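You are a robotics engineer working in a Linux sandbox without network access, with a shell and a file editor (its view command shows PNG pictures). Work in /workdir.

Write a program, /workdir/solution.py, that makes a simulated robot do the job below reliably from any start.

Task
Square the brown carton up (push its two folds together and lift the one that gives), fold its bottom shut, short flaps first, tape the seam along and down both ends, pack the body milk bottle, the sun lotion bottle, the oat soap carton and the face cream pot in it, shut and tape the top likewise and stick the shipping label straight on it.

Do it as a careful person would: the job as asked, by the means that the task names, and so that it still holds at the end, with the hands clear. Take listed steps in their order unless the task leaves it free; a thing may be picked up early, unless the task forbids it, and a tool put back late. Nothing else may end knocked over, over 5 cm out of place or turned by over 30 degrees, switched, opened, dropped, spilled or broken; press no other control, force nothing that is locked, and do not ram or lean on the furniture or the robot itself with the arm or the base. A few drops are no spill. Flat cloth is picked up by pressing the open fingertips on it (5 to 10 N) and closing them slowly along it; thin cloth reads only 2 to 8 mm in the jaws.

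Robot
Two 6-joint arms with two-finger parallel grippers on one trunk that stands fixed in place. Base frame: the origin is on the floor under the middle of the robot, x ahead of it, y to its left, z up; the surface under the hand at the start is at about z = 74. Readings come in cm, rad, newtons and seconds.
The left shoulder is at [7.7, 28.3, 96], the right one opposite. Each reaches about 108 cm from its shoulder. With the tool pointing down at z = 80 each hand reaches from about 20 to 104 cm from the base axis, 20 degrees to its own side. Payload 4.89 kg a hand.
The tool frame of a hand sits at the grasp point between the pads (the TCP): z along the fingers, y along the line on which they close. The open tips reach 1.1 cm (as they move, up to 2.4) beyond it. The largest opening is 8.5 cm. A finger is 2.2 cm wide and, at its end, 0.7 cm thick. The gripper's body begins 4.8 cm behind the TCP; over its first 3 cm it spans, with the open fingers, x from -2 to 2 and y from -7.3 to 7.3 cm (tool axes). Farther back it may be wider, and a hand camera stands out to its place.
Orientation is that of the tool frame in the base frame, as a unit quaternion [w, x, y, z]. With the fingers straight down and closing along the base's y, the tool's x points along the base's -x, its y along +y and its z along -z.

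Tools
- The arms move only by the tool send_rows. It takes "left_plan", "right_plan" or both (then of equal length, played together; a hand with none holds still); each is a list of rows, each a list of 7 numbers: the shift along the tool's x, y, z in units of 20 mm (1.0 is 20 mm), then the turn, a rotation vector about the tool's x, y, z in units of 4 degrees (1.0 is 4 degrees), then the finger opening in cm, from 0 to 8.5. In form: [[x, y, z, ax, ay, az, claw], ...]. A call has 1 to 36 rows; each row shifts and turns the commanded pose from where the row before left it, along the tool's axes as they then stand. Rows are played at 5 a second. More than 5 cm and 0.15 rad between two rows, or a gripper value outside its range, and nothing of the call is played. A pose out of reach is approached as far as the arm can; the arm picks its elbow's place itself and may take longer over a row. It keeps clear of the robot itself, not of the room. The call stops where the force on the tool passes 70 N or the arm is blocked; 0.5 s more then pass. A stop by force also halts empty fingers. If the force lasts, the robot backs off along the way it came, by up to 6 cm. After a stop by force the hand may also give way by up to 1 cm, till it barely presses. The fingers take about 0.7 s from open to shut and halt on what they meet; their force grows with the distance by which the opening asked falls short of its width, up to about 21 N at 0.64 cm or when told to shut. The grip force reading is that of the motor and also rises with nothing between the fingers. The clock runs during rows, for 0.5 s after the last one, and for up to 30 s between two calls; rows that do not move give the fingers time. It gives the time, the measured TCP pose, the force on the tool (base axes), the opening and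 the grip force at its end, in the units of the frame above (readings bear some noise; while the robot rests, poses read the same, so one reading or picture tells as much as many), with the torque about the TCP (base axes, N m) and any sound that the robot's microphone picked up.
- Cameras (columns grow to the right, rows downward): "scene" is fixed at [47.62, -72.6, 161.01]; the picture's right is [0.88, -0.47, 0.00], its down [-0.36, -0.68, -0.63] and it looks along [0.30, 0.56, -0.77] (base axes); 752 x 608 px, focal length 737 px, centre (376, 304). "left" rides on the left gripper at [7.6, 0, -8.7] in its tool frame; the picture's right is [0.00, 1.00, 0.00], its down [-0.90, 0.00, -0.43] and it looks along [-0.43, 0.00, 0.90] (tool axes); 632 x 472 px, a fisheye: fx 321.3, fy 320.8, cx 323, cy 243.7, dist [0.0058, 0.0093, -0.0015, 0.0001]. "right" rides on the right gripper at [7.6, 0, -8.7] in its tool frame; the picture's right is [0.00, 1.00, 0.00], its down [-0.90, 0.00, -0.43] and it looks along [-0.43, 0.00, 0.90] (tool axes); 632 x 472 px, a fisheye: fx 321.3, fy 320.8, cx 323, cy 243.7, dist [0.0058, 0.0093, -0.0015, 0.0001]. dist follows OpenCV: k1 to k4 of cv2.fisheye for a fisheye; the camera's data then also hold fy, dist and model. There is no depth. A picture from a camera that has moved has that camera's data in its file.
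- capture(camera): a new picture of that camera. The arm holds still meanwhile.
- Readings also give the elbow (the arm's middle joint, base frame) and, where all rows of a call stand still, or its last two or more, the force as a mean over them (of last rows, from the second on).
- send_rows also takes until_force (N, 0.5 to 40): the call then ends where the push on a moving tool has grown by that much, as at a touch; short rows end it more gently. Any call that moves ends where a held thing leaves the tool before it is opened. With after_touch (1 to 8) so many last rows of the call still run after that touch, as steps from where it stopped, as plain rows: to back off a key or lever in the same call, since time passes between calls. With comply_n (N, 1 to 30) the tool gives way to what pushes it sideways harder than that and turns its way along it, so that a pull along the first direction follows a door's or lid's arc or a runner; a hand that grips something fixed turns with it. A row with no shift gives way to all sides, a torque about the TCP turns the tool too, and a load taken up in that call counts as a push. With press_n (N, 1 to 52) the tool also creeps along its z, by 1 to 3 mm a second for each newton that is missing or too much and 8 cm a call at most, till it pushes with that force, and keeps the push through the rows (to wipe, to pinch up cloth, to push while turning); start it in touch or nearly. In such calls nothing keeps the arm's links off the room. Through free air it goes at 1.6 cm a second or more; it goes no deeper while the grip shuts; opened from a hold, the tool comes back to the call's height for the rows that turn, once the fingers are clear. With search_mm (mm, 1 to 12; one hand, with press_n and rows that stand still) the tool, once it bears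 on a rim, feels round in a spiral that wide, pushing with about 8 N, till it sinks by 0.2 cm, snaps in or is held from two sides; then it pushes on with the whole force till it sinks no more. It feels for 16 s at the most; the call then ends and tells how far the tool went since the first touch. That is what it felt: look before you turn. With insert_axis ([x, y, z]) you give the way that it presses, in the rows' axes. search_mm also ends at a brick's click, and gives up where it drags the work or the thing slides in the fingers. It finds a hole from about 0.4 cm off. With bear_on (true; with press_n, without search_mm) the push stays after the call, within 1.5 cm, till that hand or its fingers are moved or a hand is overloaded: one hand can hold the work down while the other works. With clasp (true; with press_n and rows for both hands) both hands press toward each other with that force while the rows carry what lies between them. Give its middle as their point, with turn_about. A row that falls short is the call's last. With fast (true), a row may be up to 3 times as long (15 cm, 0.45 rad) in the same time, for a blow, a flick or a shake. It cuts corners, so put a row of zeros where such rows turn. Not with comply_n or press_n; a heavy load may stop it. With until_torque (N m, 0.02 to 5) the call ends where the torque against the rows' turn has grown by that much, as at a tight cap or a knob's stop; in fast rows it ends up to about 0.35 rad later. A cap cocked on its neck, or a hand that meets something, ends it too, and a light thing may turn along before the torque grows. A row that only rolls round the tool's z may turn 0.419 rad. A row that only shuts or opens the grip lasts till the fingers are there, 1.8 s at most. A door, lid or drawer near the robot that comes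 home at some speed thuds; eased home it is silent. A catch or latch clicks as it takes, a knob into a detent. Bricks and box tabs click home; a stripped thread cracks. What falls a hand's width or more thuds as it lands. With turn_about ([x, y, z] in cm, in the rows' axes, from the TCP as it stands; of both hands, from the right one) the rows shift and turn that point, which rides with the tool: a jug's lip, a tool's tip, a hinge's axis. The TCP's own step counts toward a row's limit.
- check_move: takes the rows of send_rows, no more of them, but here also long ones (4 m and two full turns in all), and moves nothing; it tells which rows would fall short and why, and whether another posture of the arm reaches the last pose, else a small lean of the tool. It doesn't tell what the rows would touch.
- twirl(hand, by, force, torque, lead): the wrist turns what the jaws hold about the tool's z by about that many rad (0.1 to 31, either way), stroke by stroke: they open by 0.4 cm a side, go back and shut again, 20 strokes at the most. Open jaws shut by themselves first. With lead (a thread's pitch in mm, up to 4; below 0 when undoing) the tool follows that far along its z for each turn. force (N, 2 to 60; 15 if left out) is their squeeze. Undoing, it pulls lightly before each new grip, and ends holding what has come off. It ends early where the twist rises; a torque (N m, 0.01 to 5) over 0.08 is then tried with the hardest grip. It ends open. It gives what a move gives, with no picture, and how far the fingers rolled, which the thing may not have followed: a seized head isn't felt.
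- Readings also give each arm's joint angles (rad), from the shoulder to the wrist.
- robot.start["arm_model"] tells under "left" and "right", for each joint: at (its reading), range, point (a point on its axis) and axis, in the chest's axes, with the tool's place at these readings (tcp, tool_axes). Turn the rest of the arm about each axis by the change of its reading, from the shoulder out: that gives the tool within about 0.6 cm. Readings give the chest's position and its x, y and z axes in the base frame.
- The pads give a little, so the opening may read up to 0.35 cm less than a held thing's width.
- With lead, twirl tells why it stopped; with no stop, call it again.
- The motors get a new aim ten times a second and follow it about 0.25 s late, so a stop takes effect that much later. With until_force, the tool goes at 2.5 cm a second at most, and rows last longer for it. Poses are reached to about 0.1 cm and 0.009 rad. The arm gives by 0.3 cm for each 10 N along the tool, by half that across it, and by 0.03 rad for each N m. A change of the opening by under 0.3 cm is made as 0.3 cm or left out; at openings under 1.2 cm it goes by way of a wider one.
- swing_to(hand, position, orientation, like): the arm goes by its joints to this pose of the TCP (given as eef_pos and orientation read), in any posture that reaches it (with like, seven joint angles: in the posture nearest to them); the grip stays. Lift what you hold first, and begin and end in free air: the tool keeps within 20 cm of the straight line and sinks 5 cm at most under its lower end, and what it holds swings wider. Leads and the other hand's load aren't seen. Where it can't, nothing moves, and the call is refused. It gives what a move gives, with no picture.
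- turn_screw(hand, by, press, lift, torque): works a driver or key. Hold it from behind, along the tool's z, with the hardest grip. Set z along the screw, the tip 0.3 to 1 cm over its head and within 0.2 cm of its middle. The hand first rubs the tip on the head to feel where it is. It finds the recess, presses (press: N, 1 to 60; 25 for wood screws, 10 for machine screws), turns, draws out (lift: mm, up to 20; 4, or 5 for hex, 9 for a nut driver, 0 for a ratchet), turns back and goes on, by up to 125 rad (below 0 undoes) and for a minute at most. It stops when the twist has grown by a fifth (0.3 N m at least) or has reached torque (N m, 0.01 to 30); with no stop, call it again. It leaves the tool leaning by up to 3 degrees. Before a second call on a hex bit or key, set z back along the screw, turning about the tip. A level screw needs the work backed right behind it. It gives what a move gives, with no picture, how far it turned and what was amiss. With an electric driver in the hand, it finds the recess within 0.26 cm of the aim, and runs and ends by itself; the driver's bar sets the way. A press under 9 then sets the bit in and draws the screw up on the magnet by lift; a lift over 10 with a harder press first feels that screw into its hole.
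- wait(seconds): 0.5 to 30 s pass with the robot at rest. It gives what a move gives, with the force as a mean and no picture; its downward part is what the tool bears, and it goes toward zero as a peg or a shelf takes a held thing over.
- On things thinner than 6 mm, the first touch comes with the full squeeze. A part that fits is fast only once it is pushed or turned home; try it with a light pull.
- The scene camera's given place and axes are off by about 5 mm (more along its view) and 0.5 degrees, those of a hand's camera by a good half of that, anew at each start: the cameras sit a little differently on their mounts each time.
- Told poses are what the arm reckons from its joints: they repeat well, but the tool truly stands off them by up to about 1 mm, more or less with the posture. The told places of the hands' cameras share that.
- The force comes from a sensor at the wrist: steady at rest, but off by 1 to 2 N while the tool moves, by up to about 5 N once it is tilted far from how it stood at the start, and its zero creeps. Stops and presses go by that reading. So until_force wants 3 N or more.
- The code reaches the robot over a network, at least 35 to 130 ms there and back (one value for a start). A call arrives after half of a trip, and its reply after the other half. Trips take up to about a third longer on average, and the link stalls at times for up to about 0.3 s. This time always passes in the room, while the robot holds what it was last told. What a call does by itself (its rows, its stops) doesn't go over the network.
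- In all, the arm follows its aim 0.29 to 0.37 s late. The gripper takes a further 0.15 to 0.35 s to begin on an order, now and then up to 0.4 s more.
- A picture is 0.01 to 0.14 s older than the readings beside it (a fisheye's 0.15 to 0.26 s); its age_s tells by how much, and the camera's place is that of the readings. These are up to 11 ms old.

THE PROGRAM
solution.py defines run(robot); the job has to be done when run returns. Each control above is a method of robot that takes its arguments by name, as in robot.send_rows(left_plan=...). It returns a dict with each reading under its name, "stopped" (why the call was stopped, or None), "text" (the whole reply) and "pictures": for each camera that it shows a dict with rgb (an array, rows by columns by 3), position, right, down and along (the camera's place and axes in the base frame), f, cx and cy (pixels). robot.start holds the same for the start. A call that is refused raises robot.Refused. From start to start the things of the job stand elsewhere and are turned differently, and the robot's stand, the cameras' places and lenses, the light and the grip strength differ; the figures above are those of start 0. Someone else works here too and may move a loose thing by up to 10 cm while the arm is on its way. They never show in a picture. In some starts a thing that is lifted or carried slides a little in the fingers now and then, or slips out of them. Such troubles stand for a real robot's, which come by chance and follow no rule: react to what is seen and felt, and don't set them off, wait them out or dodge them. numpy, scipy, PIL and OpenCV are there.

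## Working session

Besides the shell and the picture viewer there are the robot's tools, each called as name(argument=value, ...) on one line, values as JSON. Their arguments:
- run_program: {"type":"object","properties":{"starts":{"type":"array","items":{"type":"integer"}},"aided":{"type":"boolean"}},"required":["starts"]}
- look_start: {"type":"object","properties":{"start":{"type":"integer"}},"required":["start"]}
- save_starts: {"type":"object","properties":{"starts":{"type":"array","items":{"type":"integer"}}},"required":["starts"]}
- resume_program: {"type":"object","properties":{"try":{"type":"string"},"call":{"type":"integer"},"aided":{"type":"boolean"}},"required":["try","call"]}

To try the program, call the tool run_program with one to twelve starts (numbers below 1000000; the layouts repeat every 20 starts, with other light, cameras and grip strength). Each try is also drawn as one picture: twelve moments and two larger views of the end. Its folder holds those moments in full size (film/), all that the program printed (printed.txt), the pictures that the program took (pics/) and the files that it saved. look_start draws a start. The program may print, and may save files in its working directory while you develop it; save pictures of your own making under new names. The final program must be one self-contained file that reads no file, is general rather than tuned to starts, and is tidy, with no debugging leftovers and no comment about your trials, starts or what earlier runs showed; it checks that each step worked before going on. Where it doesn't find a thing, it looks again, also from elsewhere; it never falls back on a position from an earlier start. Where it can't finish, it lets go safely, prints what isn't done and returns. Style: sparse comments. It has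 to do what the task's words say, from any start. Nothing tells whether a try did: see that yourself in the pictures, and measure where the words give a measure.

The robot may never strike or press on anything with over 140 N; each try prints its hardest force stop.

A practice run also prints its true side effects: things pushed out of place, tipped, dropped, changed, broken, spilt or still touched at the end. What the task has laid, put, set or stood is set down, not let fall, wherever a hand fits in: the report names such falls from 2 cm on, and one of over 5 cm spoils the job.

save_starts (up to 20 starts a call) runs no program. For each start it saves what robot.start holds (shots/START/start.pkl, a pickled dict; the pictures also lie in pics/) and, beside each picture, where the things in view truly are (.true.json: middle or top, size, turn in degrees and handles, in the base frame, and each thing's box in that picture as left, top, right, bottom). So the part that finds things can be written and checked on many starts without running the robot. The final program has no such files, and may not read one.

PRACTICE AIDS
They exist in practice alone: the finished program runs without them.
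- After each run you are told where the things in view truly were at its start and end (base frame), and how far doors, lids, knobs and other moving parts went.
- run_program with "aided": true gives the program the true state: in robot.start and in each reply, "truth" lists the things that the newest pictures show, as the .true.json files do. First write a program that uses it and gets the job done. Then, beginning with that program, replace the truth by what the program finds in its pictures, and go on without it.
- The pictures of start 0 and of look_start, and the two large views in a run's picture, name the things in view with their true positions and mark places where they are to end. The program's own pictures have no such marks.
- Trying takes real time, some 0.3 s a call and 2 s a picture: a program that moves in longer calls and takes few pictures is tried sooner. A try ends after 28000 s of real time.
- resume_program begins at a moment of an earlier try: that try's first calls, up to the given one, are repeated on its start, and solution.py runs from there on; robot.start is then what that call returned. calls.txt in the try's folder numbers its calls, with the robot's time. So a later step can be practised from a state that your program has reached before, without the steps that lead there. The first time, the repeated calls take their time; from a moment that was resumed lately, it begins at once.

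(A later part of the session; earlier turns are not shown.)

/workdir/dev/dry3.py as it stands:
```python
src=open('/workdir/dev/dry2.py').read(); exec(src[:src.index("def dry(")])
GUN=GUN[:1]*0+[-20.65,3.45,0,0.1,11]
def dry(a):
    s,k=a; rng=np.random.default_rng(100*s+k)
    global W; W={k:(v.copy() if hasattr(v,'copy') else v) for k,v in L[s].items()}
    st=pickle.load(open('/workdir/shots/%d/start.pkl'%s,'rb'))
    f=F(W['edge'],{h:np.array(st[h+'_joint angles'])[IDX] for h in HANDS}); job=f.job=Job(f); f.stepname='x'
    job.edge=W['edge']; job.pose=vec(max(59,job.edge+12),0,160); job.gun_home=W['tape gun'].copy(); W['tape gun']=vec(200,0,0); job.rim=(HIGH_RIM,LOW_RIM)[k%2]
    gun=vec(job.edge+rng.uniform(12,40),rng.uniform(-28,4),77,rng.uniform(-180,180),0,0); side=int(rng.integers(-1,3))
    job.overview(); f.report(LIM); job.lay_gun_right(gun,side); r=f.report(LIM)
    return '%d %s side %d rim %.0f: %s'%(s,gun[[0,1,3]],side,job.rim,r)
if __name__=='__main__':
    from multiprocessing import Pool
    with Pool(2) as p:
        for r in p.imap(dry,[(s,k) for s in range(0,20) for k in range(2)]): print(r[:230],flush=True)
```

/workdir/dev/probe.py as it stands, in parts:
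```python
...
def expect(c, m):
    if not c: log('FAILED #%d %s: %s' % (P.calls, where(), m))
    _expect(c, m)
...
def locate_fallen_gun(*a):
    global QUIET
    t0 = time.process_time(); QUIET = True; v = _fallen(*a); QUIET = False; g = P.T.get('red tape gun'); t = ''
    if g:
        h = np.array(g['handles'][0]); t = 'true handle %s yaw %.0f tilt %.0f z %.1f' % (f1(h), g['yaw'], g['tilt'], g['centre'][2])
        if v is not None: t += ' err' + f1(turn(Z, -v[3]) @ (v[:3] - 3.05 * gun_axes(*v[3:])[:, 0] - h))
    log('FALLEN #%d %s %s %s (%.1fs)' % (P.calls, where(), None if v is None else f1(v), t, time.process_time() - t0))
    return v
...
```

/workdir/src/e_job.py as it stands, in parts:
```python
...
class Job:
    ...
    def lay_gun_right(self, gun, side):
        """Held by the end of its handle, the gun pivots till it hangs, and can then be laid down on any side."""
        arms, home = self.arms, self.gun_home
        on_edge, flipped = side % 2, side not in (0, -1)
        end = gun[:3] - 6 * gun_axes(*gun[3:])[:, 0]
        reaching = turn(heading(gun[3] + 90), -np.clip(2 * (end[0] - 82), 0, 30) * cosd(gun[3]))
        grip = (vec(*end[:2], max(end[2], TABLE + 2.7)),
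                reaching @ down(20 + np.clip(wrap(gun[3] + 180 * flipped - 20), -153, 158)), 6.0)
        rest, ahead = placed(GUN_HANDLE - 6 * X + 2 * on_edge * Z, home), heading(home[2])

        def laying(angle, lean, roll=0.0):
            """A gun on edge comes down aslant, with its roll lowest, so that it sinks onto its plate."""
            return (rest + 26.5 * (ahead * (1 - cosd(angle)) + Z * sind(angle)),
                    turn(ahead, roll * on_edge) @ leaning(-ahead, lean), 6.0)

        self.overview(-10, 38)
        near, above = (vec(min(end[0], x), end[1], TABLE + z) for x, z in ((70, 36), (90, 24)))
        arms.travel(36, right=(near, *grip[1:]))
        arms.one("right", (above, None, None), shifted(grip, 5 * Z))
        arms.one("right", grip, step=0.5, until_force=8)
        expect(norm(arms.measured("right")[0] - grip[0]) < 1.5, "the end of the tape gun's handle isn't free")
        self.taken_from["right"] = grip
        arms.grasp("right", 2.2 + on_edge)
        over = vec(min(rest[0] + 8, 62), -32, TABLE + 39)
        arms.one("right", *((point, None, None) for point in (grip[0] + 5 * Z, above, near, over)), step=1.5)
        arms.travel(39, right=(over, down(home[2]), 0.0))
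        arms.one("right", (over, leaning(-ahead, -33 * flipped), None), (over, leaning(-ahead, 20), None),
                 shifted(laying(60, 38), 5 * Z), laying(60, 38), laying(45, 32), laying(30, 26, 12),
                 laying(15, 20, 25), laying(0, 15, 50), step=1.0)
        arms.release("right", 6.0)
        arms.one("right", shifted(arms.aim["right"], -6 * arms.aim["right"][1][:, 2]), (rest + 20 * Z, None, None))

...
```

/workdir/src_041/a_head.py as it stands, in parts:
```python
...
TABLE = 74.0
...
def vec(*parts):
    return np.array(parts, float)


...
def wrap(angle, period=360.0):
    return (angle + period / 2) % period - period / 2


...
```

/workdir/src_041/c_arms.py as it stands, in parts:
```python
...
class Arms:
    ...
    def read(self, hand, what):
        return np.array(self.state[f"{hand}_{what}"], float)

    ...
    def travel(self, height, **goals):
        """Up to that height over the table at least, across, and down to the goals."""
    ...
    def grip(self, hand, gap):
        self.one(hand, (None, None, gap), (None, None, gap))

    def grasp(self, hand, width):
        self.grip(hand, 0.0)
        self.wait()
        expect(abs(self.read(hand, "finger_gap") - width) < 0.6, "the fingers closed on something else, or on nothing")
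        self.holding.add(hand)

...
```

run_program(starts=[0,1,4,7,18,19], aided=true)

```text
start 0: the program ran to its end; ended at 605 s after 307 calls; force stops 0; side effects: none; picture: runs/045_start0/film.png
truly, at the start (base frame, cm): brown carton middle [74.5, 5.7, 74.2], turned -61.0 degrees; body milk bottle middle [78.8, 45.1, 75.7], turned -87.0 degrees; brown carton inside top [70.6, 3.5, 81.8], turned -61.0 degrees; sun lotion bottle middle [79.3, 36.7, 75.7], turned -87.0 degrees; oat soap carton middle [64.8, 44.4, 75.9], turned -87.0 degrees; face cream pot middle [65.2, 36.0, 76.4], turned -87.0 degrees; shipping label middle [73.2, -47.4, 81.5], turned -62.0 degrees; brown carton front bottom flap middle [66.8, 1.3, 74.2], turned to 0.0 degrees (shut 90.0, open 0.0); brown carton left bottom flap middle [65.4, 4.6, 74.8], turned to 0.0 degrees (shut 90.0, open 0.0); brown carton back bottom flap middle [74.1, -11.8, 75.1], turned to 0.0 degrees (shut 90.0, open 0.0); yellow kit tray middle [72.5, 40.6, 74.9], turned -87.0 degrees; brown carton right bottom flap middle [76.2, -14.6, 74.4], turned to -0.0 degrees (shut 90.0, open 0.0); brown carton left wall middle [72.8, 8.7, 74.8], turned to 2.0 degrees (shut 90.0, open 0.0); brown carton back wall middle [81.9, -7.4, 75.1], turned to 178.0 degrees (shut 90.0, open 0.0); brown carton right wall middle [83.6, -10.5, 74.4], turned to 2.0 degrees (shut 90.0, open 0.0); red tape gun middle [79.0, -26.9, 76.9], turned -9.0 degrees
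truly, at the end (base frame, cm): brown carton middle [53.1, -4.0, 86.6], turned -37.0 degrees; body milk bottle middle [78.8, 45.1, 75.7], turned -87.0 degrees; brown carton inside top [57.8, 2.1, 91.1], turned -37.0 degrees; sun lotion bottle middle [79.3, 36.7, 75.7], turned -87.0 degrees; oat soap carton middle [64.8, 44.4, 75.9], turned -87.0 degrees; face cream pot middle [65.2, 36.0, 76.4], turned -87.0 degrees; shipping label middle [73.2, -47.4, 81.5], turned -62.0 degrees; leaflet middle [113.9, -9.9, 87.3], turned -94.0 degrees; red tape gun middle [91.6, -8.0, 79.7], turned -161.0 degrees; brown carton right wall middle [66.9, -4.9, 86.6], turned to 87.4 degrees (shut 90.0, open 0.0); brown carton right bottom flap middle [64.0, -2.4, 91.3], turned to 90.3 degrees (shut 90.0, open 0.0); brown carton back wall middle [62.9, 7.8, 86.6], turned to 92.6 degrees (shut 90.0, open 0.0); brown carton back bottom flap middle [61.1, 5.4, 94.0], turned to 52.5 degrees (shut 90.0, open 0.0); brown carton back top flap middle [62.9, 7.8, 77.8], turned to 1.2 degrees (shut 90.0, open 0.0)
truly, parts that move: brown carton front bottom flap turns from 90 (shut) to 0 (open) degrees: 0 at the start, 0 to 90.3 on the way, 52.4 at the end; brown carton left bottom flap turns from 90 (shut) to 0 (open) degrees: 0 at the start, 0 to 148.9 on the way, 90.3 at the end; brown carton back bottom flap turns from 90 (shut) to 0 (open) degrees: 0 at the start, 0 to 90.3 on the way, 52.5 at the end; brown carton right bottom flap turns from 90 (shut) to 0 (open) degrees: -0 at the start, -0 to 149.1 on the way, 90.3 at the end; brown carton left wall turns from 90 (shut) to 0 (open) degrees: 2 at the start, 2 to 135 on the way, 87.4 at the end; brown carton back wall turns from 90 (shut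) to 0 (open) degrees: 178 at the start, 45 to 178 on the way, 92.6 at the end; brown carton right wall turns from 90 (shut) to 0 (open) degrees: 2 at the start, 2 to 135 on the way, 87.4 at the end; brown carton left top flap turns from 90 (shut) to 0 (open) degrees: 0 at the start, 0 to 0.3 on the way, 0.3 at the end
Trying again: the thing slipped out of the fingers
Trying again: the thing slipped out of the fingers
Trying again: the thing slipped out of the fingers
Trying again: the end of the tape gun's handle isn't free
Trying again: the end of the tape gun's handle isn't free
Trying again: the end of the tape gun's handle isn't free
Could not fetch: the end of the tape gun's handle isn't free.
Not done: fetch; again; drop; fetch; again.

start 1: the program ran to its end; ended at 370 s after 175 calls; force stops 0; side effects: none; picture: runs/045_start1/film.png
truly, at the start (base frame, cm): brown carton middle [62.9, 5.1, 74.2], turned -64.0 degrees; body milk bottle middle [71.4, 31.4, 75.7], turned 138.0 degrees; brown carton inside top [58.9, 3.1, 81.8], turned -64.0 degrees; sun lotion bottle middle [65.2, 37.0, 75.7], turned 138.0 degrees; oat soap carton middle [80.8, 41.8, 75.9], turned 138.0 degrees; face cream pot middle [74.6, 47.4, 76.4], turned 138.0 degrees; shipping label middle [60.9, -48.5, 81.5], turned -78.0 degrees; brown carton back bottom flap middle [61.4, -12.3, 75.1], turned to 0.0 degrees (shut 90.0, open 0.0); brown carton back wall middle [69.4, -8.4, 75.1], turned to 178.0 degrees (shut 90.0, open 0.0); yellow kit tray middle [72.7, 39.0, 74.9], turned 138.0 degrees; red tape gun middle [66.0, -30.6, 76.9], turned 10.0 degrees; brown carton back top flap middle [77.4, -4.5, 75.1], turned to 0.0 degrees (shut 90.0, open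 0.0); brown carton front bottom flap middle [54.9, 1.2, 74.2], turned to 0.0 degrees (shut 90.0, open 0.0); brown carton left bottom flap middle [53.7, 4.5, 74.8], turned to 0.0 degrees (shut 90.0, open 0.0); brown carton left top flap middle [69.0, 11.9, 74.8], turned to 0.0 degrees (shut 90.0, open 0.0); brown carton left wall middle [61.4, 8.2, 74.8], turned to 2.0 degrees (shut 90.0, open 0.0)
truly, at the end (base frame, cm): brown carton middle [58.6, 3.3, 86.6], turned 2.0 degrees; body milk bottle middle [71.4, 31.4, 75.7], turned 138.0 degrees; brown carton inside top [58.3, 11.0, 91.1], turned 2.0 degrees; sun lotion bottle middle [65.2, 37.0, 75.7], turned 138.0 degrees; oat soap carton middle [80.8, 41.8, 75.9], turned 138.0 degrees; face cream pot middle [74.6, 47.4, 76.4], turned 138.0 degrees; shipping label middle [60.9, -48.5, 81.5], turned -78.0 degrees; brown carton back bottom flap middle [58.8, 15.6, 94.0], turned to 52.6 degrees (shut 90.0, open 0.0); brown carton right bottom flap middle [66.0, 11.4, 91.3], turned to 90.7 degrees (shut 90.0, open 0.0); brown carton front bottom flap middle [58.4, 6.3, 94.0], turned to 52.6 degrees (shut 90.0, open 0.0); brown carton right wall middle [69.8, 11.4, 86.6], turned to 87.4 degrees (shut 90.0, open 0.0); brown carton left bottom flap middle [51.2, 10.5, 91.2], turned to 91.5 degrees (shut 90.0, open 0.0); brown carton back wall middle [58.6, 18.7, 86.6], turned to 92.6 degrees (shut 90.0, open 0.0); brown carton left wall middle [47.4, 10.6, 86.6], turned to 87.4 degrees (shut 90.0, open 0.0); brown carton right top flap middle [69.8, 11.4, 78.2], turned to 0.0 degrees (shut 90.0, open 0.0); brown carton back top flap middle [58.6, 18.6, 77.8], turned to 1.4 degrees (shut 90.0, open 0.0)
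truly, parts that move: brown carton back bottom flap turns from 90 (shut) to 0 (open) degrees: 0 at the start, 0 to 90.3 on the way, 52.6 at the end; brown carton back wall turns from 90 (shut) to 0 (open) degrees: 178 at the start, 45 to 178 on the way, 92.6 at the end; brown carton back top flap turns from 90 (shut) to 0 (open) degrees: 0 at the start, 0 to 1.6 on the way, 1.4 at the end; brown carton front bottom flap turns from 90 (shut) to 0 (open) degrees: 0 at the start, 0 to 90.3 on the way, 52.6 at the end; brown carton left bottom flap turns from 90 (shut) to 0 (open) degrees: 0 at the start, 0 to 151 on the way, 91.5 at the end; brown carton left top flap turns from 90 (shut) to 0 (open) degrees: 0 at the start, 0 to 0 on the way, 0 at the end; brown carton left wall turns from 90 (shut) to 0 (open) degrees: 2 at the start, 2 to 135 on the way, 87.4 at the end; brown carton front top flap turns from 90 (shut) to 0 (open) degrees: 0 at the start, -0.6 to 3.5 on the way, -0.4 at the end
Trying again: the thing slipped out of the fingers
Trying again: I can't find the tape gun
Trying again: I can't find the tape gun
Trying again: I can't find the tape gun
Could not fetch: I can't find the tape gun.
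Not done: fetch; again; drop; fetch; again; drop; fetch; again; drop; fetch; again.

start 4: the program ran to its end; ended at 379 s after 194 calls; force stops 0; side effects: none; picture: runs/045_start4/film.png
truly, at the start (base frame, cm): brown carton middle [62.6, 7.0, 74.2], turned -94.0 degrees; body milk bottle middle [72.1, 38.3, 75.7], turned -167.0 degrees; brown carton inside top [58.1, 7.4, 81.8], turned -94.0 degrees; sun lotion bottle middle [63.9, 36.4, 75.7], turned -167.0 degrees; oat soap carton middle [69.0, 52.0, 75.9], turned -167.0 degrees; face cream pot middle [60.8, 50.1, 76.4], turned -167.0 degrees; shipping label middle [60.1, -43.4, 81.5], turned -86.0 degrees; brown carton back bottom flap middle [52.6, -7.3, 75.1], turned to 0.0 degrees (shut 90.0, open 0.0); brown carton back wall middle [61.4, -7.9, 75.1], turned to 178.0 degrees (shut 90.0, open 0.0); yellow kit tray middle [66.5, 43.8, 74.9], turned -167.0 degrees; brown carton back top flap middle [70.3, -8.6, 75.1], turned to 0.0 degrees (shut 90.0, open 0.0); brown carton front bottom flap middle [53.7, 7.7, 74.2], turned to 0.0 degrees (shut 90.0, open 0.0); brown carton left bottom flap middle [54.4, 11.2, 74.8], turned to 0.0 degrees (shut 90.0, open 0.0); brown carton left wall middle [62.9, 10.5, 74.8], turned to 2.0 degrees (shut 90.0, open 0.0); brown carton front top flap middle [71.4, 6.3, 74.2], turned to 0.0 degrees (shut 90.0, open 0.0); brown carton left top flap middle [71.3, 9.9, 74.8], turned to 0.0 degrees (shut 90.0, open 0.0)
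truly, at the end (base frame, cm): brown carton middle [56.0, -7.2, 86.6], turned -20.0 degrees; body milk bottle middle [72.1, 38.3, 75.7], turned -167.0 degrees; brown carton inside top [58.6, 0.0, 91.1], turned -20.0 degrees; sun lotion bottle middle [63.9, 36.4, 75.7], turned -167.0 degrees; oat soap carton middle [69.0, 52.0, 75.9], turned -167.0 degrees; face cream pot middle [60.8, 50.1, 76.4], turned -167.0 degrees; shipping label middle [60.1, -43.4, 81.5], turned -86.0 degrees; label feeder middle [62.6, -43.3, 77.7], turned -86.0 degrees; red tape gun middle [65.6, -32.0, 76.9], turned 19.0 degrees; brown carton front bottom flap middle [57.0, -4.4, 94.0], turned to 52.8 degrees (shut 90.0, open 0.0); brown carton right bottom flap middle [65.9, -2.6, 91.2], turned to 91.4 degrees (shut 90.0, open 0.0); brown carton front top flap middle [56.0, -7.1, 77.8], turned to 1.3 degrees (shut 90.0, open 0.0); brown carton back bottom flap middle [60.8, 4.1, 94.0], turned to 52.9 degrees (shut 90.0, open 0.0); brown carton left bottom flap middle [52.0, 2.3, 91.2], turned to 91.7 degrees (shut 90.0, open 0.0)
truly, parts that move: brown carton back bottom flap turns from 90 (shut) to 0 (open) degrees: 0 at the start, 0 to 90.3 on the way, 52.9 at the end; brown carton back wall turns from 90 (shut) to 0 (open) degrees: 178 at the start, 45 to 178 on the way, 92.5 at the end; brown carton back top flap turns from 90 (shut) to 0 (open) degrees: 0 at the start, 0 to 2.9 on the way, 1.5 at the end; brown carton front bottom flap turns from 90 (shut) to 0 (open) degrees: 0 at the start, 0 to 90.3 on the way, 52.8 at the end; brown carton left bottom flap turns from 90 (shut) to 0 (open) degrees: 0 at the start, -0.1 to 151.1 on the way, 91.7 at the end; brown carton left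 wall turns from 90 (shut) to 0 (open) degrees: 2 at the start, 2 to 135 on the way, 87.5 at the end; brown carton front top flap turns from 90 (shut) to 0 (open) degrees: 0 at the start, 0 to 3.6 on the way, 1.3 at the end; brown carton left top flap turns from 90 (shut) to 0 (open) degrees: 0 at the start, 0 to 0 on the way, -0 at the end
Trying again: the thing slipped out of the fingers
Trying again: the end of the tape gun's handle isn't free
Trying again: the end of the tape gun's handle isn't free
Trying again: the end of the tape gun's handle isn't free
Could not fetch: the end of the tape gun's handle isn't free.
Not done: fetch; again; drop; fetch; again; drop; fetch; again; drop; fetch; again.

start 7: the program ran to its end; ended at 600 s after 289 calls; force stops 0; side effects: none; picture: runs/045_start7/film.png
truly, at the start (base frame, cm): brown carton middle [56.7, 2.3, 74.2], turned -72.0 degrees; body milk bottle middle [64.1, 24.9, 75.7], turned 84.0 degrees; brown carton inside top [52.4, 0.9, 81.8], turned -72.0 degrees; sun lotion bottle middle [65.0, 33.2, 75.7], turned 84.0 degrees; oat soap carton middle [78.1, 23.4, 75.9], turned 84.0 degrees; face cream pot middle [79.0, 31.8, 76.4], turned 84.0 degrees; shipping label middle [67.5, -53.2, 81.5], turned -70.0 degrees; red tape gun middle [62.7, -34.8, 76.9], turned -3.0 degrees; brown carton back wall middle [61.3, -12.0, 75.1], turned to 178.0 degrees (shut 90.0, open 0.0); brown carton back bottom flap middle [52.8, -14.7, 75.1], turned to 0.0 degrees (shut 90.0, open 0.0); brown carton back top flap middle [69.7, -9.3, 75.1], turned to 0.0 degrees (shut 90.0, open 0.0); yellow kit tray middle [71.1, 28.4, 74.9], turned 84.0 degrees; brown carton front bottom flap middle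 [48.2, -0.5, 74.2], turned to 0.0 degrees (shut 90.0, open 0.0); brown carton left top flap middle [63.7, 8.2, 74.8], turned to 0.0 degrees (shut 90.0, open 0.0); brown carton left wall middle [55.6, 5.6, 74.8], turned to 2.0 degrees (shut 90.0, open 0.0); label feeder middle [69.8, -52.3, 77.7], turned -70.0 degrees
truly, at the end (base frame, cm): brown carton middle [56.1, -7.3, 86.6], turned -20.0 degrees; body milk bottle middle [64.1, 24.9, 75.7], turned 84.0 degrees; brown carton inside top [58.7, -0.1, 91.1], turned -20.0 degrees; sun lotion bottle middle [65.0, 33.2, 75.7], turned 84.0 degrees; oat soap carton middle [78.1, 23.4, 75.9], turned 84.0 degrees; face cream pot middle [79.0, 31.8, 76.4], turned 84.0 degrees; shipping label middle [67.5, -53.2, 81.5], turned -70.0 degrees; brown carton back bottom flap middle [60.9, 4.1, 94.0], turned to 52.9 degrees (shut 90.0, open 0.0); red tape gun middle [62.6, -34.8, 76.9], turned -1.0 degrees; label feeder middle [69.8, -52.3, 77.7], turned -70.0 degrees; brown carton back wall middle [61.9, 6.9, 86.6], turned to 92.5 degrees (shut 90.0, open 0.0); brown carton right bottom flap middle [66.0, -2.5, 91.2], turned to 91.1 degrees (shut 90.0, open 0.0); brown carton left bottom flap middle [52.0, 2.2, 91.3], turned to 91.1 degrees (shut 90.0, open 0.0); brown carton front bottom flap middle [57.1, -4.4, 94.0], turned to 52.9 degrees (shut 90.0, open 0.0); brown carton right wall middle [69.5, -4.0, 86.6], turned to 87.5 degrees (shut 90.0, open 0.0); brown carton left wall middle [48.5, 3.6, 86.6], turned to 87.5 degrees (shut 90.0, open 0.0)
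truly, parts that move: brown carton back wall turns from 90 (shut) to 0 (open) degrees: 178 at the start, 45 to 178 on the way, 92.5 at the end; brown carton back bottom flap turns from 90 (shut) to 0 (open) degrees: 0 at the start, 0 to 90.3 on the way, 52.9 at the end; brown carton back top flap turns from 90 (shut) to 0 (open) degrees: 0 at the start, 0 to 2 on the way, 1 at the end; brown carton front bottom flap turns from 90 (shut) to 0 (open) degrees: 0 at the start, 0 to 90.3 on the way, 52.9 at the end; brown carton left top flap turns from 90 (shut) to 0 (open) degrees: 0 at the start, 0 to 0 on the way, -0 at the end; brown carton left wall turns from 90 (shut) to 0 (open) degrees: 2 at the start, 2 to 135 on the way, 87.5 at the end; brown carton front top flap turns from 90 (shut) to 0 (open) degrees: 0 at the start, -0.5 to 3.4 on the way, 1.8 at the end; brown carton left bottom flap turns from 90 (shut) to 0 (open) degrees: 0 at the start, -0.2 to 150.2 on the way, 91.1 at the end
Trying again: the thing slipped out of the fingers
Trying again: the thing slipped out of the fingers
Trying again: the thing slipped out of the fingers
Trying again: the thing slipped out of the fingers
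The carton is packed, taped and labelled.

start 18: the program ran to its end; ended at 602 s after 276 calls; force stops 0; side effects: carton front bottom is still touched; picture: runs/045_start18/film.png
truly, at the start (base frame, cm): brown carton middle [54.8, 6.2, 74.2], turned -90.0 degrees; body milk bottle middle [53.1, 27.8, 75.7], turned 111.0 degrees; brown carton inside top [50.3, 6.2, 81.8], turned -90.0 degrees; sun lotion bottle middle [50.1, 35.7, 75.7], turned 111.0 degrees; oat soap carton middle [66.2, 32.9, 75.9], turned 111.0 degrees; face cream pot middle [63.2, 40.7, 76.4], turned 111.0 degrees; shipping label middle [56.3, -44.0, 81.5], turned -90.0 degrees; yellow kit tray middle [57.7, 34.1, 74.9], turned 111.0 degrees; brown carton back wall middle [54.8, -8.8, 75.1], turned to 178.0 degrees (shut 90.0, open 0.0); brown carton back top flap middle [63.7, -8.8, 75.1], turned to 0.0 degrees (shut 90.0, open 0.0); brown carton back bottom flap middle [45.9, -8.8, 75.1], turned to 0.0 degrees (shut 90.0, open 0.0); brown carton left wall middle [54.8, 9.7, 74.8], turned to 2.0 degrees (shut 90.0, open 0.0); brown carton front top flap middle [63.7, 6.2, 74.2], turned to 0.0 degrees (shut 90.0, open 0.0); brown carton front bottom flap middle [45.9, 6.2, 74.2], turned to 0.0 degrees (shut 90.0, open 0.0); red tape gun middle [56.8, -29.5, 76.9], turned 0.0 degrees; brown carton left top flap middle [63.3, 9.7, 74.8], turned to 0.0 degrees (shut 90.0, open 0.0)
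truly, at the end (base frame, cm): brown carton middle [20.9, 11.4, 68.3], turned -90.0 degrees; body milk bottle middle [53.0, 28.1, 75.7], turned 110.0 degrees; brown carton inside top [19.9, 11.4, 77.1], turned -90.0 degrees; sun lotion bottle middle [50.0, 35.9, 75.7], turned 110.0 degrees; oat soap carton middle [66.1, 33.0, 75.9], turned 110.0 degrees; face cream pot middle [63.2, 40.8, 76.4], turned 110.0 degrees; shipping label middle [56.3, -44.0, 81.5], turned -90.0 degrees; label feeder middle [58.8, -44.0, 77.7], turned -90.0 degrees; red tape gun middle [57.6, -31.8, 76.9], turned -14.0 degrees
truly, parts that move: brown carton back wall turns from 90 (shut) to 0 (open) degrees: 178 at the start, 45 to 178 on the way, 92.6 at the end; brown carton back top flap turns from 90 (shut) to 0 (open) degrees: 0 at the start, 0 to 1.8 on the way, 1 at the end; brown carton back bottom flap turns from 90 (shut) to 0 (open) degrees: 0 at the start, 0 to 90.4 on the way, 52.4 at the end; brown carton left wall turns from 90 (shut) to 0 (open) degrees: 2 at the start, 2 to 135 on the way, 91.8 at the end; brown carton front top flap turns from 90 (shut) to 0 (open) degrees: 0 at the start, -0.6 to 2.8 on the way, 0.9 at the end; brown carton front bottom flap turns from 90 (shut) to 0 (open) degrees: 0 at the start, 0 to 90.3 on the way, 52.7 at the end; brown carton left top flap turns from 90 (shut) to 0 (open) degrees: 0 at the start, -0.5 to 0.2 on the way, 0.2 at the end; brown carton left bottom flap turns from 90 (shut) to 0 (open) degrees: 0 at the start, -0.3 to 150.8 on the way, 90.9 at the end
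Trying again: the thing slipped out of the fingers
Trying again: the thing slipped out of the fingers
Trying again: the thing slipped out of the fingers
Trying again: the carton doesn't stand as it should
Trying again: the carton doesn't stand as it should
The carton is packed, taped and labelled.

start 19: the program ran to its end; ended at 477 s after 231 calls; force stops 0; side effects: none; picture: runs/045_start19/film.png
truly, at the start (base frame, cm): brown carton middle [54.8, 6.2, 74.2], turned -90.0 degrees; body milk bottle middle [60.8, 31.9, 75.7], turned 95.0 degrees; brown carton inside top [50.3, 6.2, 81.8], turned -90.0 degrees; sun lotion bottle middle [60.1, 40.3, 75.7], turned 95.0 degrees; oat soap carton middle [74.8, 33.2, 75.9], turned 95.0 degrees; face cream pot middle [74.1, 41.6, 76.4], turned 95.0 degrees; shipping label middle [56.3, -44.0, 81.5], turned -90.0 degrees; yellow kit tray middle [67.0, 36.7, 74.9], turned 95.0 degrees; brown carton back wall middle [54.8, -8.8, 75.1], turned to 178.0 degrees (shut 90.0, open 0.0); brown carton right wall middle [54.8, -12.3, 74.4], turned to 2.0 degrees (shut 90.0, open 0.0); brown carton back top flap middle [63.7, -8.8, 75.1], turned to 0.0 degrees (shut 90.0, open 0.0); brown carton back bottom flap middle [45.9, -8.8, 75.1], turned to 0.0 degrees (shut 90.0, open 0.0); brown carton right top flap middle [63.3, -12.3, 74.4], turned to -0.0 degrees (shut 90.0, open 0.0); brown carton right bottom flap middle [46.3, -12.3, 74.4], turned to -0.0 degrees (shut 90.0, open 0.0); red tape gun middle [56.8, -29.5, 76.9], turned 0.0 degrees; brown carton front top flap middle [63.7, 6.2, 74.2], turned to 0.0 degrees (shut 90.0, open 0.0)
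truly, at the end (base frame, cm): brown carton middle [56.1, -7.1, 86.6], turned -19.0 degrees; body milk bottle middle [60.8, 31.9, 75.7], turned 95.0 degrees; brown carton inside top [58.7, 0.1, 91.1], turned -19.0 degrees; sun lotion bottle middle [60.1, 40.3, 75.7], turned 95.0 degrees; oat soap carton middle [74.8, 33.2, 75.9], turned 95.0 degrees; face cream pot middle [74.1, 41.6, 76.4], turned 95.0 degrees; shipping label middle [56.3, -44.0, 81.5], turned -90.0 degrees; red tape gun middle [57.2, -34.0, 78.6], turned -3.0 degrees; brown carton front bottom flap middle [57.2, -4.3, 94.0], turned to 52.8 degrees (shut 90.0, open 0.0); label feeder middle [58.8, -44.0, 77.7], turned -90.0 degrees; brown carton left bottom flap middle [52.0, 2.3, 91.3], turned to 90.7 degrees (shut 90.0, open 0.0); brown carton right bottom flap middle [66.0, -2.3, 91.3], turned to 90.1 degrees (shut 90.0, open 0.0); brown carton front top flap middle [56.2, -7.0, 77.8], turned to 1.4 degrees (shut 90.0, open 0.0); brown carton left wall middle [48.5, 3.7, 86.6], turned to 87.4 degrees (shut 90.0, open 0.0); brown carton back bottom flap middle [60.9, 4.3, 94.0], turned to 52.9 degrees (shut 90.0, open 0.0); brown carton right wall middle [69.6, -3.7, 86.6], turned to 87.4 degrees (shut 90.0, open 0.0)
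truly, parts that move: brown carton back wall turns from 90 (shut) to 0 (open) degrees: 178 at the start, 45 to 178 on the way, 92.6 at the end; brown carton right wall turns from 90 (shut) to 0 (open) degrees: 2 at the start, 2 to 135 on the way, 87.4 at the end; brown carton back top flap turns from 90 (shut) to 0 (open) degrees: 0 at the start, 0 to 3.2 on the way, 1.3 at the end; brown carton back bottom flap turns from 90 (shut) to 0 (open) degrees: 0 at the start, 0 to 90.3 on the way, 52.9 at the end; brown carton right top flap turns from 90 (shut) to 0 (open) degrees: -0 at the start, -0 to 0.1 on the way, 0.1 at the end; brown carton right bottom flap turns from 90 (shut) to 0 (open) degrees: -0 at the start, -0 to 148.8 on the way, 90.1 at the end; brown carton front top flap turns from 90 (shut) to 0 (open) degrees: 0 at the start, -0.6 to 4.2 on the way, 1.4 at the end; brown carton left wall turns from 90 (shut) to 0 (open) degrees: 2 at the start, 2 to 135 on the way, 87.4 at the end
Trying again: the thing slipped out of the fingers
Trying again: the thing slipped out of the fingers
Trying again: the end of the tape gun's handle isn't free
Trying again: the end of the tape gun's handle isn't free
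Trying again: the end of the tape gun's handle isn't free
Could not fetch: the end of the tape gun's handle isn't free.
Not done: fetch; again; drop; fetch; again; drop; fetch; again.
```

```bash
cd /workdir; for s in 0 1 4 7 18 19; do echo == $s; sed -n '/^STEP 6 /,$p' runs/045_start$s/log.txt | grep -v '^  #' | grep -v '^FIT\|^SEE\|^STEP\|:405 None\|None heard thud' | awk '!(/:405/)' | sed 's/see_fallen_gun:412//; s/true handle/T/; s/the commanded pose.*heard//' | cut -c1-150; done; grep -B1 "FAILED" runs/045_start{0,4,19}/log.txt | grep '  #' | cut -c1-220
```

```text
== 0
DROP #105 take_gun:401 row 12 of 20 at (72.7 -27.4 94.1) gap 0.0
FALLEN #120  (70.2 -30.5 76.1 -6.0 3.8 -0.7) T (66.3 -30.0 76.9) yaw -6 tilt 0 z 76.9 err(0.9 -0.1 -1.0) (2.3s)
FALLEN #145  (72.6 -27.7 76.2 -9.5 1.8 -0.7) T (69.3 -27.0 76.9) yaw -10 tilt 0 z 76.9 err(0.3 -0.1 -0.8) (2.6s)
RECOVERED
DROP #161 take_gun:401 row 13 of 20 at (72.4 -27.4 95.5) gap 0.0
FALLEN #176  (68.4 -32.2 76.0 -1.2 2.8 6.1) T (64.8 -32.2 76.9) yaw -2 tilt 0 z 76.9 err(0.6 0.1 -1.0) (2.4s)
FALLEN #201  (73.0 -27.7 76.2 -9.7 4.2 -3.0) T (69.6 -27.1 76.9) yaw -10 tilt 0 z 76.9 err(0.4 -0.1 -1.0) (2.5s)
RECOVERED
DROP #218  row 15 of 18 at (79.4 -9.8 118.6) gap 0.0
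FALLEN #233  (97.9 -6.1 79.4 -160.4 10.2 -79.7) T (100.5 -4.8 79.8) yaw -161 tilt 90 z 79.7 err(-0.1 0.3 -0.9) (2.0s)
FAILED #240 lay_gun_right:437: the end of the tape gun's handle isn't free
FALLEN #254  (97.7 -5.8 78.0 -161.6 4.7 -93.5) T (100.5 -4.8 79.8) yaw -161 tilt 90 z 79.7 err(-0.0 0.0 -2.1) (2.0s)
FAILED #261 lay_gun_right:437: the end of the tape gun's handle isn't free
FALLEN #275  (97.6 -5.8 78.4 -161.6 4.9 -95.0) T (100.5 -4.8 79.8) yaw -161 tilt 90 z 79.7 err(0.0 0.1 -1.7) (1.8s)
FAILED #282 lay_gun_right:437: the end of the tape gun's handle isn't free
FALLEN #296  (97.7 -5.8 78.1 -161.8 1.5 -93.5) T (100.5 -4.8 79.8) yaw -161 tilt 90 z 79.7 err(-0.0 0.1 -1.8) (3.0s)
FAILED #303 lay_gun_right:437: the end of the tape gun's handle isn't free
END call 307, 605 s
== 1
DROP #106  row 6 of 20 at (65.4 -25.2 110.2) gap 0.0
END call 175, 370 s
== 4
DROP #105 take_gun:401 row 14 of 20 at (63.1 -28.6 97.0) gap 0.0
FALLEN #120  (60.4 -35.6 76.6 18.9 2.9 -2.4) T (57.3 -36.7 76.9) yaw 19 tilt 0 z 76.9 err(0.2 0.0 -0.5) (2.0s)
FAILED #127 lay_gun_right:437: the end of the tape gun's handle isn't free
FALLEN #141  (60.4 -35.6 76.5 19.7 0.9 -1.7) T (57.3 -36.7 76.9) yaw 19 tilt 0 z 76.9 err(0.2 -0.0 -0.4) (2.3s)
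FAILED #148 lay_gun_right:437: the end of the tape gun's handle isn't free
FALLEN #162  (60.4 -35.7 76.9 19.0 -0.3 -2.5) T (57.3 -36.7 76.9) yaw 19 tilt 0 z 76.9 err(0.2 -0.1 0.0) (2.2s)
FAILED #169 lay_gun_right:437: the end of the tape gun's handle isn't free
FALLEN #183  (60.5 -35.7 76.2 19.1 2.7 -5.9) T (57.3 -36.7 76.9) yaw 19 tilt 0 z 76.9 err(0.3 -0.1 -0.8) (2.2s)
FAILED #190 lay_gun_right:437: the end of the tape gun's handle isn't free
END call 194, 379 s
== 7
DROP #105 take_gun:401 row 19 of 20 at (56.4 -36.4 104.2) gap 0.0
FALLEN #120  (48.8 -41.9 76.7 -0.2 -2.8 -0.2) T (45.3 -41.5 76.9) yaw -2 tilt 0 z 76.9 err(0.4 -0.4 -0.1) (2.5s)
FALLEN #145  (57.0 -36.8 76.8 -0.4 -0.0 1.6) T (53.6 -36.6 76.9) yaw -1 tilt 0 z 76.9 err(0.4 -0.2 -0.1) (2.7s)
RECOVERED
DROP #161 take_gun:401 row 10 of 20 at (56.9 -36.7 91.2) gap 0.0
FALLEN #176  (55.6 -38.8 76.1 5.6 1.7 -0.2) T (52.1 -38.9 76.9) yaw 4 tilt 0 z 76.9 err(0.4 -0.2 -0.9) (2.5s)
RECOVERED
DROP #192 take_gun:401 row 12 of 20 at (55.3 -38.8 94.1) gap 0.0
FALLEN #207  (54.2 -43.2 76.0 18.4 2.8 -2.5) T (50.8 -44.1 76.9) yaw 18 tilt 0 z 76.9 err(0.5 -0.2 -1.1) (2.6s)
FALLEN #232  (56.7 -36.7 76.8 0.0 0.0 -0.9) T (53.3 -36.5 76.9) yaw -1 tilt 0 z 76.9 err(0.3 -0.2 -0.1) (2.4s)
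RECOVERED
DROP #248 take_gun:401 row 20 of 20 at (56.4 -36.5 105.5) gap 0.0
FALLEN #263  (54.0 -48.5 76.2 25.9 0.3 -1.8) T (50.7 -50.0 76.9) yaw 26 tilt 0 z 76.9 err(0.5 -0.1 -0.7) (1.6s)
FALLEN #289  (56.7 -36.5 75.8 -0.2 2.1 8.9) T (53.2 -36.5 76.9) yaw -1 tilt 0 z 76.9 err(0.5 0.0 -1.2) (2.1s)
RECOVERED
END call 289, 600 s
== 18
DROP #106  row 14 of 19 at (69.9 -13.0 117.1) gap 0.0
FALLEN #121  (78.1 1.4 76.2 -119.9 -1.1 12.2) T (79.7 4.8 76.9) yaw -125 tilt 0 z 76.9 err(0.7 0.3 -0.6) (2.3s)
FALLEN #149  (50.7 -31.2 76.8 0.6 0.1 -1.0) T (47.4 -31.1 76.9) yaw 0 tilt 0 z 76.9 err(0.2 -0.1 -0.1) (2.5s)
RECOVERED
DROP #166  row 8 of 20 at (57.6 -19.9 111.8) gap 0.0
FALLEN #181  (53.4 9.6 76.1 -133.8 -4.3 3.7) T (55.8 12.1 76.9) yaw -137 tilt 0 z 76.9 err(0.4 0.1 -0.6) (2.3s)
STOP #191 440s lay_gun_right:441 of 27 rows: stopped in row 21 (right hand): the held thing left the tool;  None
FALLEN #206  (80.2 2.5 78.2 148.3 21.7 -90.5) T (83.1 0.6 77.2) yaw 149 tilt 90 z 78.9 err(0.6 -0.1 -0.1) (1.8s)
FALLEN #232  (51.4 -32.3 76.4 -14.2 5.4 -2.4) T (48.1 -31.3 76.9) yaw -14 tilt 0 z 76.9 err(0.4 -0.1 -0.8) (2.0s)
RECOVERED
FALLEN #254  (51.6 -32.3 76.4 -13.4 3.3 -4.9) T (48.1 -31.3 76.9) yaw -14 tilt 0 z 76.9 err(0.6 -0.2 -0.7) (2.5s)
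RECOVERED
FALLEN #276  (51.4 -32.3 76.6 -13.3 3.6 -4.6) T (48.1 -31.3 76.9) yaw -14 tilt 0 z 76.9 err(0.4 -0.2 -0.5) (2.2s)
RECOVERED
END call 276, 602 s
== 19
DROP #106 take_gun:401 row 5 of 20 at (50.6 -31.0 84.1) gap 0.0
FALLEN #121  (49.3 -32.4 76.5 2.8 3.8 1.6) T (46.0 -32.6 76.9) yaw 3 tilt 0 z 76.9 err(0.2 -0.0 -0.6) (2.3s)
RECOVERED
DROP #138  row 1 of 20 at (50.6 -31.2 106.3) gap 0.0
FALLEN #153  (51.3 -32.3 76.8 0.9 3.8 176.8) T (48.1 -32.3 76.5) yaw -3 tilt 134 z 78.6 err(0.2 -0.1 0.0) (2.4s)
FAILED #161 lay_gun_right:437: the end of the tape gun's handle isn't free
FALLEN #175  (51.2 -32.3 76.5 -0.2 4.9 178.4) T (48.1 -32.3 76.5) yaw -3 tilt 134 z 78.6 err(0.0 -0.0 -0.2) (1.9s)
FAILED #183 lay_gun_right:437: the end of the tape gun's handle isn't free
FALLEN #197  (51.5 -32.3 76.7 0.7 4.4 177.1) T (48.1 -32.3 76.5) yaw -3 tilt 134 z 78.6 err(0.3 -0.1 -0.1) (1.8s)
FAILED #205 lay_gun_right:437: the end of the tape gun's handle isn't free
FALLEN #219  (51.2 -32.3 76.6 0.7 5.5 177.1) T (48.1 -32.3 76.5) yaw -3 tilt 134 z 78.6 err(0.0 -0.0 -0.2) (2.4s)
FAILED #227 lay_gun_right:437: the end of the tape gun's handle isn't free
END call 231, 477 s
runs/045_start0/log.txt-  #240 522s lay_gun_right:436 r(101.8 -4.3 84.0) F(-1.2 -1.8 -0.2) g6.0 C(53.1 -4.0 86.6)-37/90 mid(58.00 1.90 86.60) Bb52 Rb90 ['right hand out of reach, approached as f:row 4 (row 4: joint 3 at 
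runs/045_start0/log.txt-  #261 548s lay_gun_right:436 r(101.8 -4.0 82.9) F(-1.3 -1.8 -0.3) g6.0 C(53.1 -4.0 86.6)-37/90 mid(58.00 1.90 86.60) Bb52 Rb90 ['right hand out of reach, approached as f:row 4 (row 4: joint 3 at 
runs/045_start0/log.txt-  #282 573s lay_gun_right:436 r(101.8 -4.1 83.1) F(-1.1 -1.8 0.0) g6.0 C(53.1 -4.0 86.6)-37/90 mid(58.00 1.90 86.60) Bb52 Rb90 ['right hand out of reach, approached as f:row 4 (row 4: joint 3 at i
runs/045_start0/log.txt-  #303 599s lay_gun_right:436 r(101.8 -4.1 83.3) F(-1.0 -2.1 0.1) g6.0 C(53.1 -4.0 86.6)-37/90 mid(58.00 1.90 86.60) Bb52 Rb90 ['right hand out of reach, approached as f:row 4 (row 4: joint 3 at i
runs/045_start4/log.txt-  #127 275s lay_gun_right:436 r(54.8 -37.5 80.6) F(-1.0 3.8 3.5) g6.5 C(56.0 -7.2 86.6)-20/90 Fb53 Bb53 Lb92 Rb91 ['stopped in row 5 (right hand): the force on the tool changed by as much as was a
runs/045_start4/log.txt-  #148 307s lay_gun_right:436 r(54.9 -37.7 81.9) F(-1.1 0.8 3.4) g6.4 C(56.0 -7.2 86.6)-20/90 Fb53 Bb53 Lb92 Rb91 ['stopped in row 3 (right hand): the force on the tool changed by as much as was a
runs/045_start4/log.txt-  #169 340s lay_gun_right:436 r(54.9 -37.6 80.7) F(1.8 4.3 3.3) g6.4 C(56.0 -7.2 86.6)-20/90 Fb53 Bb53 Lb92 Rb91 ['stopped in row 5 (right hand): the force on the tool changed by as much as was as
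runs/045_start4/log.txt-  #190 373s lay_gun_right:436 r(54.8 -37.6 82.0) F(0.3 1.1 2.5) g6.3 C(56.0 -7.2 86.6)-20/90 Fb53 Bb53 Lb92 Rb91 ['stopped in row 3 (right hand): the force on the tool changed by as much as was as
runs/045_start19/log.txt-  #161 344s lay_gun_right:436 r(45.4 -31.9 91.8) F(-0.2 1.2 1.2) g6.0 C(56.1 -7.1 86.6)-19/90 W87 Fb53 Lb91 Rb90 ['right hand out of reach, approached as f:row 5 (row 5: joint 6 at its end (1 is 
runs/045_start19/log.txt-  #183 386s lay_gun_right:436 r(45.1 -31.8 91.8) F(-0.5 0.3 0.8) g6.0 C(56.1 -7.1 86.6)-19/90 W87 Fb53 Lb91 Rb90 ['right hand out of reach, approached as f:row 5 (row 5: joint 6 at its end (1 is 
runs/045_start19/log.txt-  #205 428s lay_gun_right:436 r(45.5 -31.8 91.7) F(-0.2 0.0 0.6) g6.0 C(56.1 -7.1 86.6)-19/90 W87 Fb53 Lb91 Rb90 ['right hand out of reach, approached as f:row 5 (row 5: joint 6 at its end (1 is 
runs/045_start19/log.txt-  #227 471s lay_gun_right:436 r(45.2 -31.8 91.7) F(-0.2 1.0 0.4) g6.0 C(56.1 -7.1 86.6)-19/90 W87 Fb53 Lb91 Rb90 ['right hand out of reach, approached as f:row 5 (row 5: joint 6 at its end (1 is 
```

```bash
cd /workdir; python3 - <<'E'
p='src/e_job.py'; s=open(p).read()
s=s.replace("wrap(gun[3] + 180 * flipped - 20), -153, 158)), 6.0)","wrap(gun[3] + 180 * flipped - 20), -153, 147)), 4.8 + on_edge)")
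s=s.replace('arms.grasp("right", 2.2 + on_edge)','arms.grasp("right", 3.0, 1.3)')
s=s.replace('''        near, above = (vec(min(end[0], x), end[1], TABLE + z) for x, z in ((70, 36), (90, 24)))
        arms.travel(36, right=(near, *grip[1:]))
''','''        above, past = vec(min(end[0], 90), end[1], TABLE + 26), vec(min(end[0], 80), -30, TABLE + 32)
        arms.travel(32, right=(past, *grip[1:]))
''')
s=s.replace("(grip[0] + 5 * Z, above, near, over)","(grip[0] + 5 * Z, above, past, over)")
open(p,'w').write(s)
p='src/c_arms.py'; s=open(p).read()
s=s.replace('''    def grasp(self, hand, width):''','''    def grasp(self, hand, width, within=0.6):''')
s=s.replace('''        expect(abs(self.read(hand, "finger_gap") - width) < 0.6, "the fingers closed on something else, or on nothing")''','''        expect(abs(self.read(hand, "finger_gap") - width) < within, "the fingers missed their hold")''')
open(p,'w').write(s)
E
OMP_NUM_THREADS=1 python3 dev/dry3.py | grep -v ': $'; grep -h "^SEE.*\(soap\|pot\|bottle\)" runs/042_start112/log.txt | cut -c1-170 | head -20; ls runs/042_start112/pics | tail -12
```

```text
0 [  81.3  -19.4 -165.2] side -1 rim 18: lim.r[3.3 6 @441]
0 [  77.8    2.4 -128.1] side 2 rim 10: err.r[-12.8 @441] lim.r[-30.0 3 @436]
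1 [ 80.2 -16.5 102.5] side 0 rim 10: board.r[1.8 link @436]
2 [ 76.5 -10.8  -4.2] side 2 rim 10: lim.r[3.8 6 @441]
4 [ 58.8  -8.4 171.8] side -1 rim 18: feeder.r[0.3 link @446] lim.r[4.5 6 @441]
4 [  72.7  -15.7 -159. ] side 1 rim 10: feeder.r[0.3 link @446]
7 [ 79.3   2.5 105.1] side -1 rim 10: board.r[1.8 link @436]
11 [ 83.4 -25.7 113.4] side 2 rim 10: board.r[2.6 link @436]
13 [ 84.5 -25.  147.4] side 0 rim 18: board.r[1.0 cam @436]
18 [ 63.1 -12.2   7.4] side 2 rim 18: lim.r[3.8 6 @441]
19 [ 68.5 -11.9 157. ] side -1 rim 10: board.r[2.9 cam @436]
SEE #190 find:111 body milk bottle: (74.8 42.0 117.0) share 0.95 true (75.0 42.1 117.0) err(-0.03 0.19 -0.03) (0.2s)
SEE #193 take:518 body milk bottle: (75.1 41.8 117.2) share 0.94 true (75.0 42.1 117.0) err(-0.31 0.04 0.18) (0.1s)
SEE #206 pack:560 body milk bottle: (61.9 -0.5 -108.6) share 0.97 true (62.1 -0.5 72.0) err(-0.09 0.13 179.39) (0.1s)
SEE #213 find:111 sun lotion bottle: (82.5 45.9 116.5) share 0.97 true (82.5 45.9 117.0) err(-0.01 -0.01 -0.50) (0.0s)
SEE #216 take:518 sun lotion bottle: (82.6 45.6 117.1) share 0.94 true (82.5 45.9 117.0) err(-0.33 0.02 0.11) (0.0s)
SEE #229 pack:560 sun lotion bottle: (67.9 -2.3 -108.2) share 0.95 true (68.0 -2.3 73.0) err(-0.11 0.06 178.77) (0.0s)
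SEE #241 find:111 oat soap carton: (81.0 30.2 -63.1) share 0.89 true (80.9 30.5 117.0) err(-0.26 0.07 -0.13) (0.0s)
SEE #244 take:518 oat soap carton: (82.0 33.2 -62.3) share 0.97 true (81.9 33.3 117.0) err(-0.12 -0.04 0.67) (0.0s)
SEE #247 take:518 oat soap carton: (81.9 33.3 -62.6) share 0.97 true (81.9 33.3 117.0) err(-0.01 -0.03 0.44) (0.1s)
SEE #265 find:111 oat soap carton: (81.9 33.5 -62.7) share 0.97 true (81.9 33.3 117.0) err(0.17 -0.05 0.28) (0.1s)
SEE #268 take:518 oat soap carton: (82.0 33.3 -62.4) share 0.96 true (81.9 33.3 117.0) err(-0.07 -0.04 0.65) (0.1s)
SEE #286 find:111 oat soap carton: (81.9 33.5 -62.0) share 0.96 true (81.9 33.3 117.0) err(0.17 -0.03 1.03) (0.0s)
SEE #289 take:518 oat soap carton: (81.9 33.3 -62.4) share 0.96 true (81.9 33.3 117.0) err(-0.05 -0.02 0.59) (0.1s)
SEE #307 find:111 oat soap carton: (81.9 33.5 -62.8) share 0.96 true (81.9 33.3 117.0) err(0.19 -0.09 0.24) (0.0s)
SEE #310 take:518 oat soap carton: (81.9 33.3 -62.6) share 0.96 true (81.9 33.3 117.0) err(0.01 -0.02 0.37) (0.1s)
328_left.json
328_left.png
331_left.json
331_left.png
341_left.json
341_left.png
342_right.json
342_right.png
350_left.json
350_left.png
353_left.json
353_left.png
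```

```bash
cd /workdir; ls runs/042_start112/pics | grep png | sed -n 45,70p | tr '\n' ' '; python3 dev/moved.py 042 | tail -30; cat dev/moved.py | head -30
```

```text
268_left.png 271_left.png 272_right.png 281_left.png 284_left.png 287_left.png 297_left.png 298_right.png 306_left.png 309_left.png 319_left.png 320_right.png 328_left.png 331_left.png 341_left.png 342_right.png 350_left.png 353_left.png 042_start101 
042_start102 #4 search:99 tape gun unseen; #8 search:99 tape gun unseen; #16 search:99 tape gun unseen; #20 search:99 tape gun unseen; #32 search:99 tape gun unseen; #36 search:99 tape gun unseen
042_start104 
042_start106 #102 take_gun:392 tape gun err [0.42, 0.27, -173.5]
042_start112 #244 take:518 oat soap carton moved 3.0; FAILED #249 take:526: there is no room beside the oat soap carton; FAILED #270 take:526: there is no room beside the oat soap carton; FAILED #291 take:526: there is no room beside the oat soap carton; FAILED #312 take:526: there is no room beside the oat soap carton
042_start113 
042_start5 #277 find:111 face cream pot moved 2.4; STOP #372 798s put_back:80 of 23 rows: sow the measured one heard thud; #391 search:99 tape gun moved 7.5; #391 search:99 tape gun unseen; #395 search:99 tape gun unseen; #399 search:99 tape gun unseen; #417 search:99 tape gun unseen; #421 search:99 tape gun unseen; #425 search:99 tape gun unseen; #443 search:99 tape gun unseen; #447 search:99 tape gun unseen; #451 search:99 tape gun unseen
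042_start8 
import sys,glob,re,math
for d in sorted(sum((glob.glob('/workdir/runs/%s*'%a) for a in sys.argv[1:]),[])):
    last={}; out=[]
    try: L=open(d+'/log.txt').read().splitlines()
    except: continue
    for l in L:
        m=re.match(r'SEE #(\d+) (\S+) ([a-z ]+): (.*) share (\S+) true \(([^)]*)\)(?: err\(([^)]*)\))?',l)
        if m:
            n,w,name,p,sh,t,e=m.groups(); t=list(map(float,t.split()))
            if name in last and math.dist(t[:2],last[name][:2])>1.2 and not w.startswith('pack') and 'carton' not in name.replace('soap carton',''): out.append('#%s %s %s moved %.1f'%(n,w,name,math.dist(t[:2],last[name][:2])))
            last[name]=t
            if p=='None': out.append('#%s %s %s unseen'%(n,w,name))
            if e:
                e=list(map(float,e.split()))
                if math.hypot(*e[:2])>1.0 or abs((e[2]+90)%180-90)>4: out.append('#%s %s %s err %s'%(n,w,name,e))
        if l.startswith('FAILED'): out.append(l[:110])
        if 'heard' in l and re.search(r'heard (?!None|rip|snap)',l) and l.startswith('STOP'): out.append(l[:40]+l[-30:])
    print(d.split('/')[-1], '; '.join(out))
```

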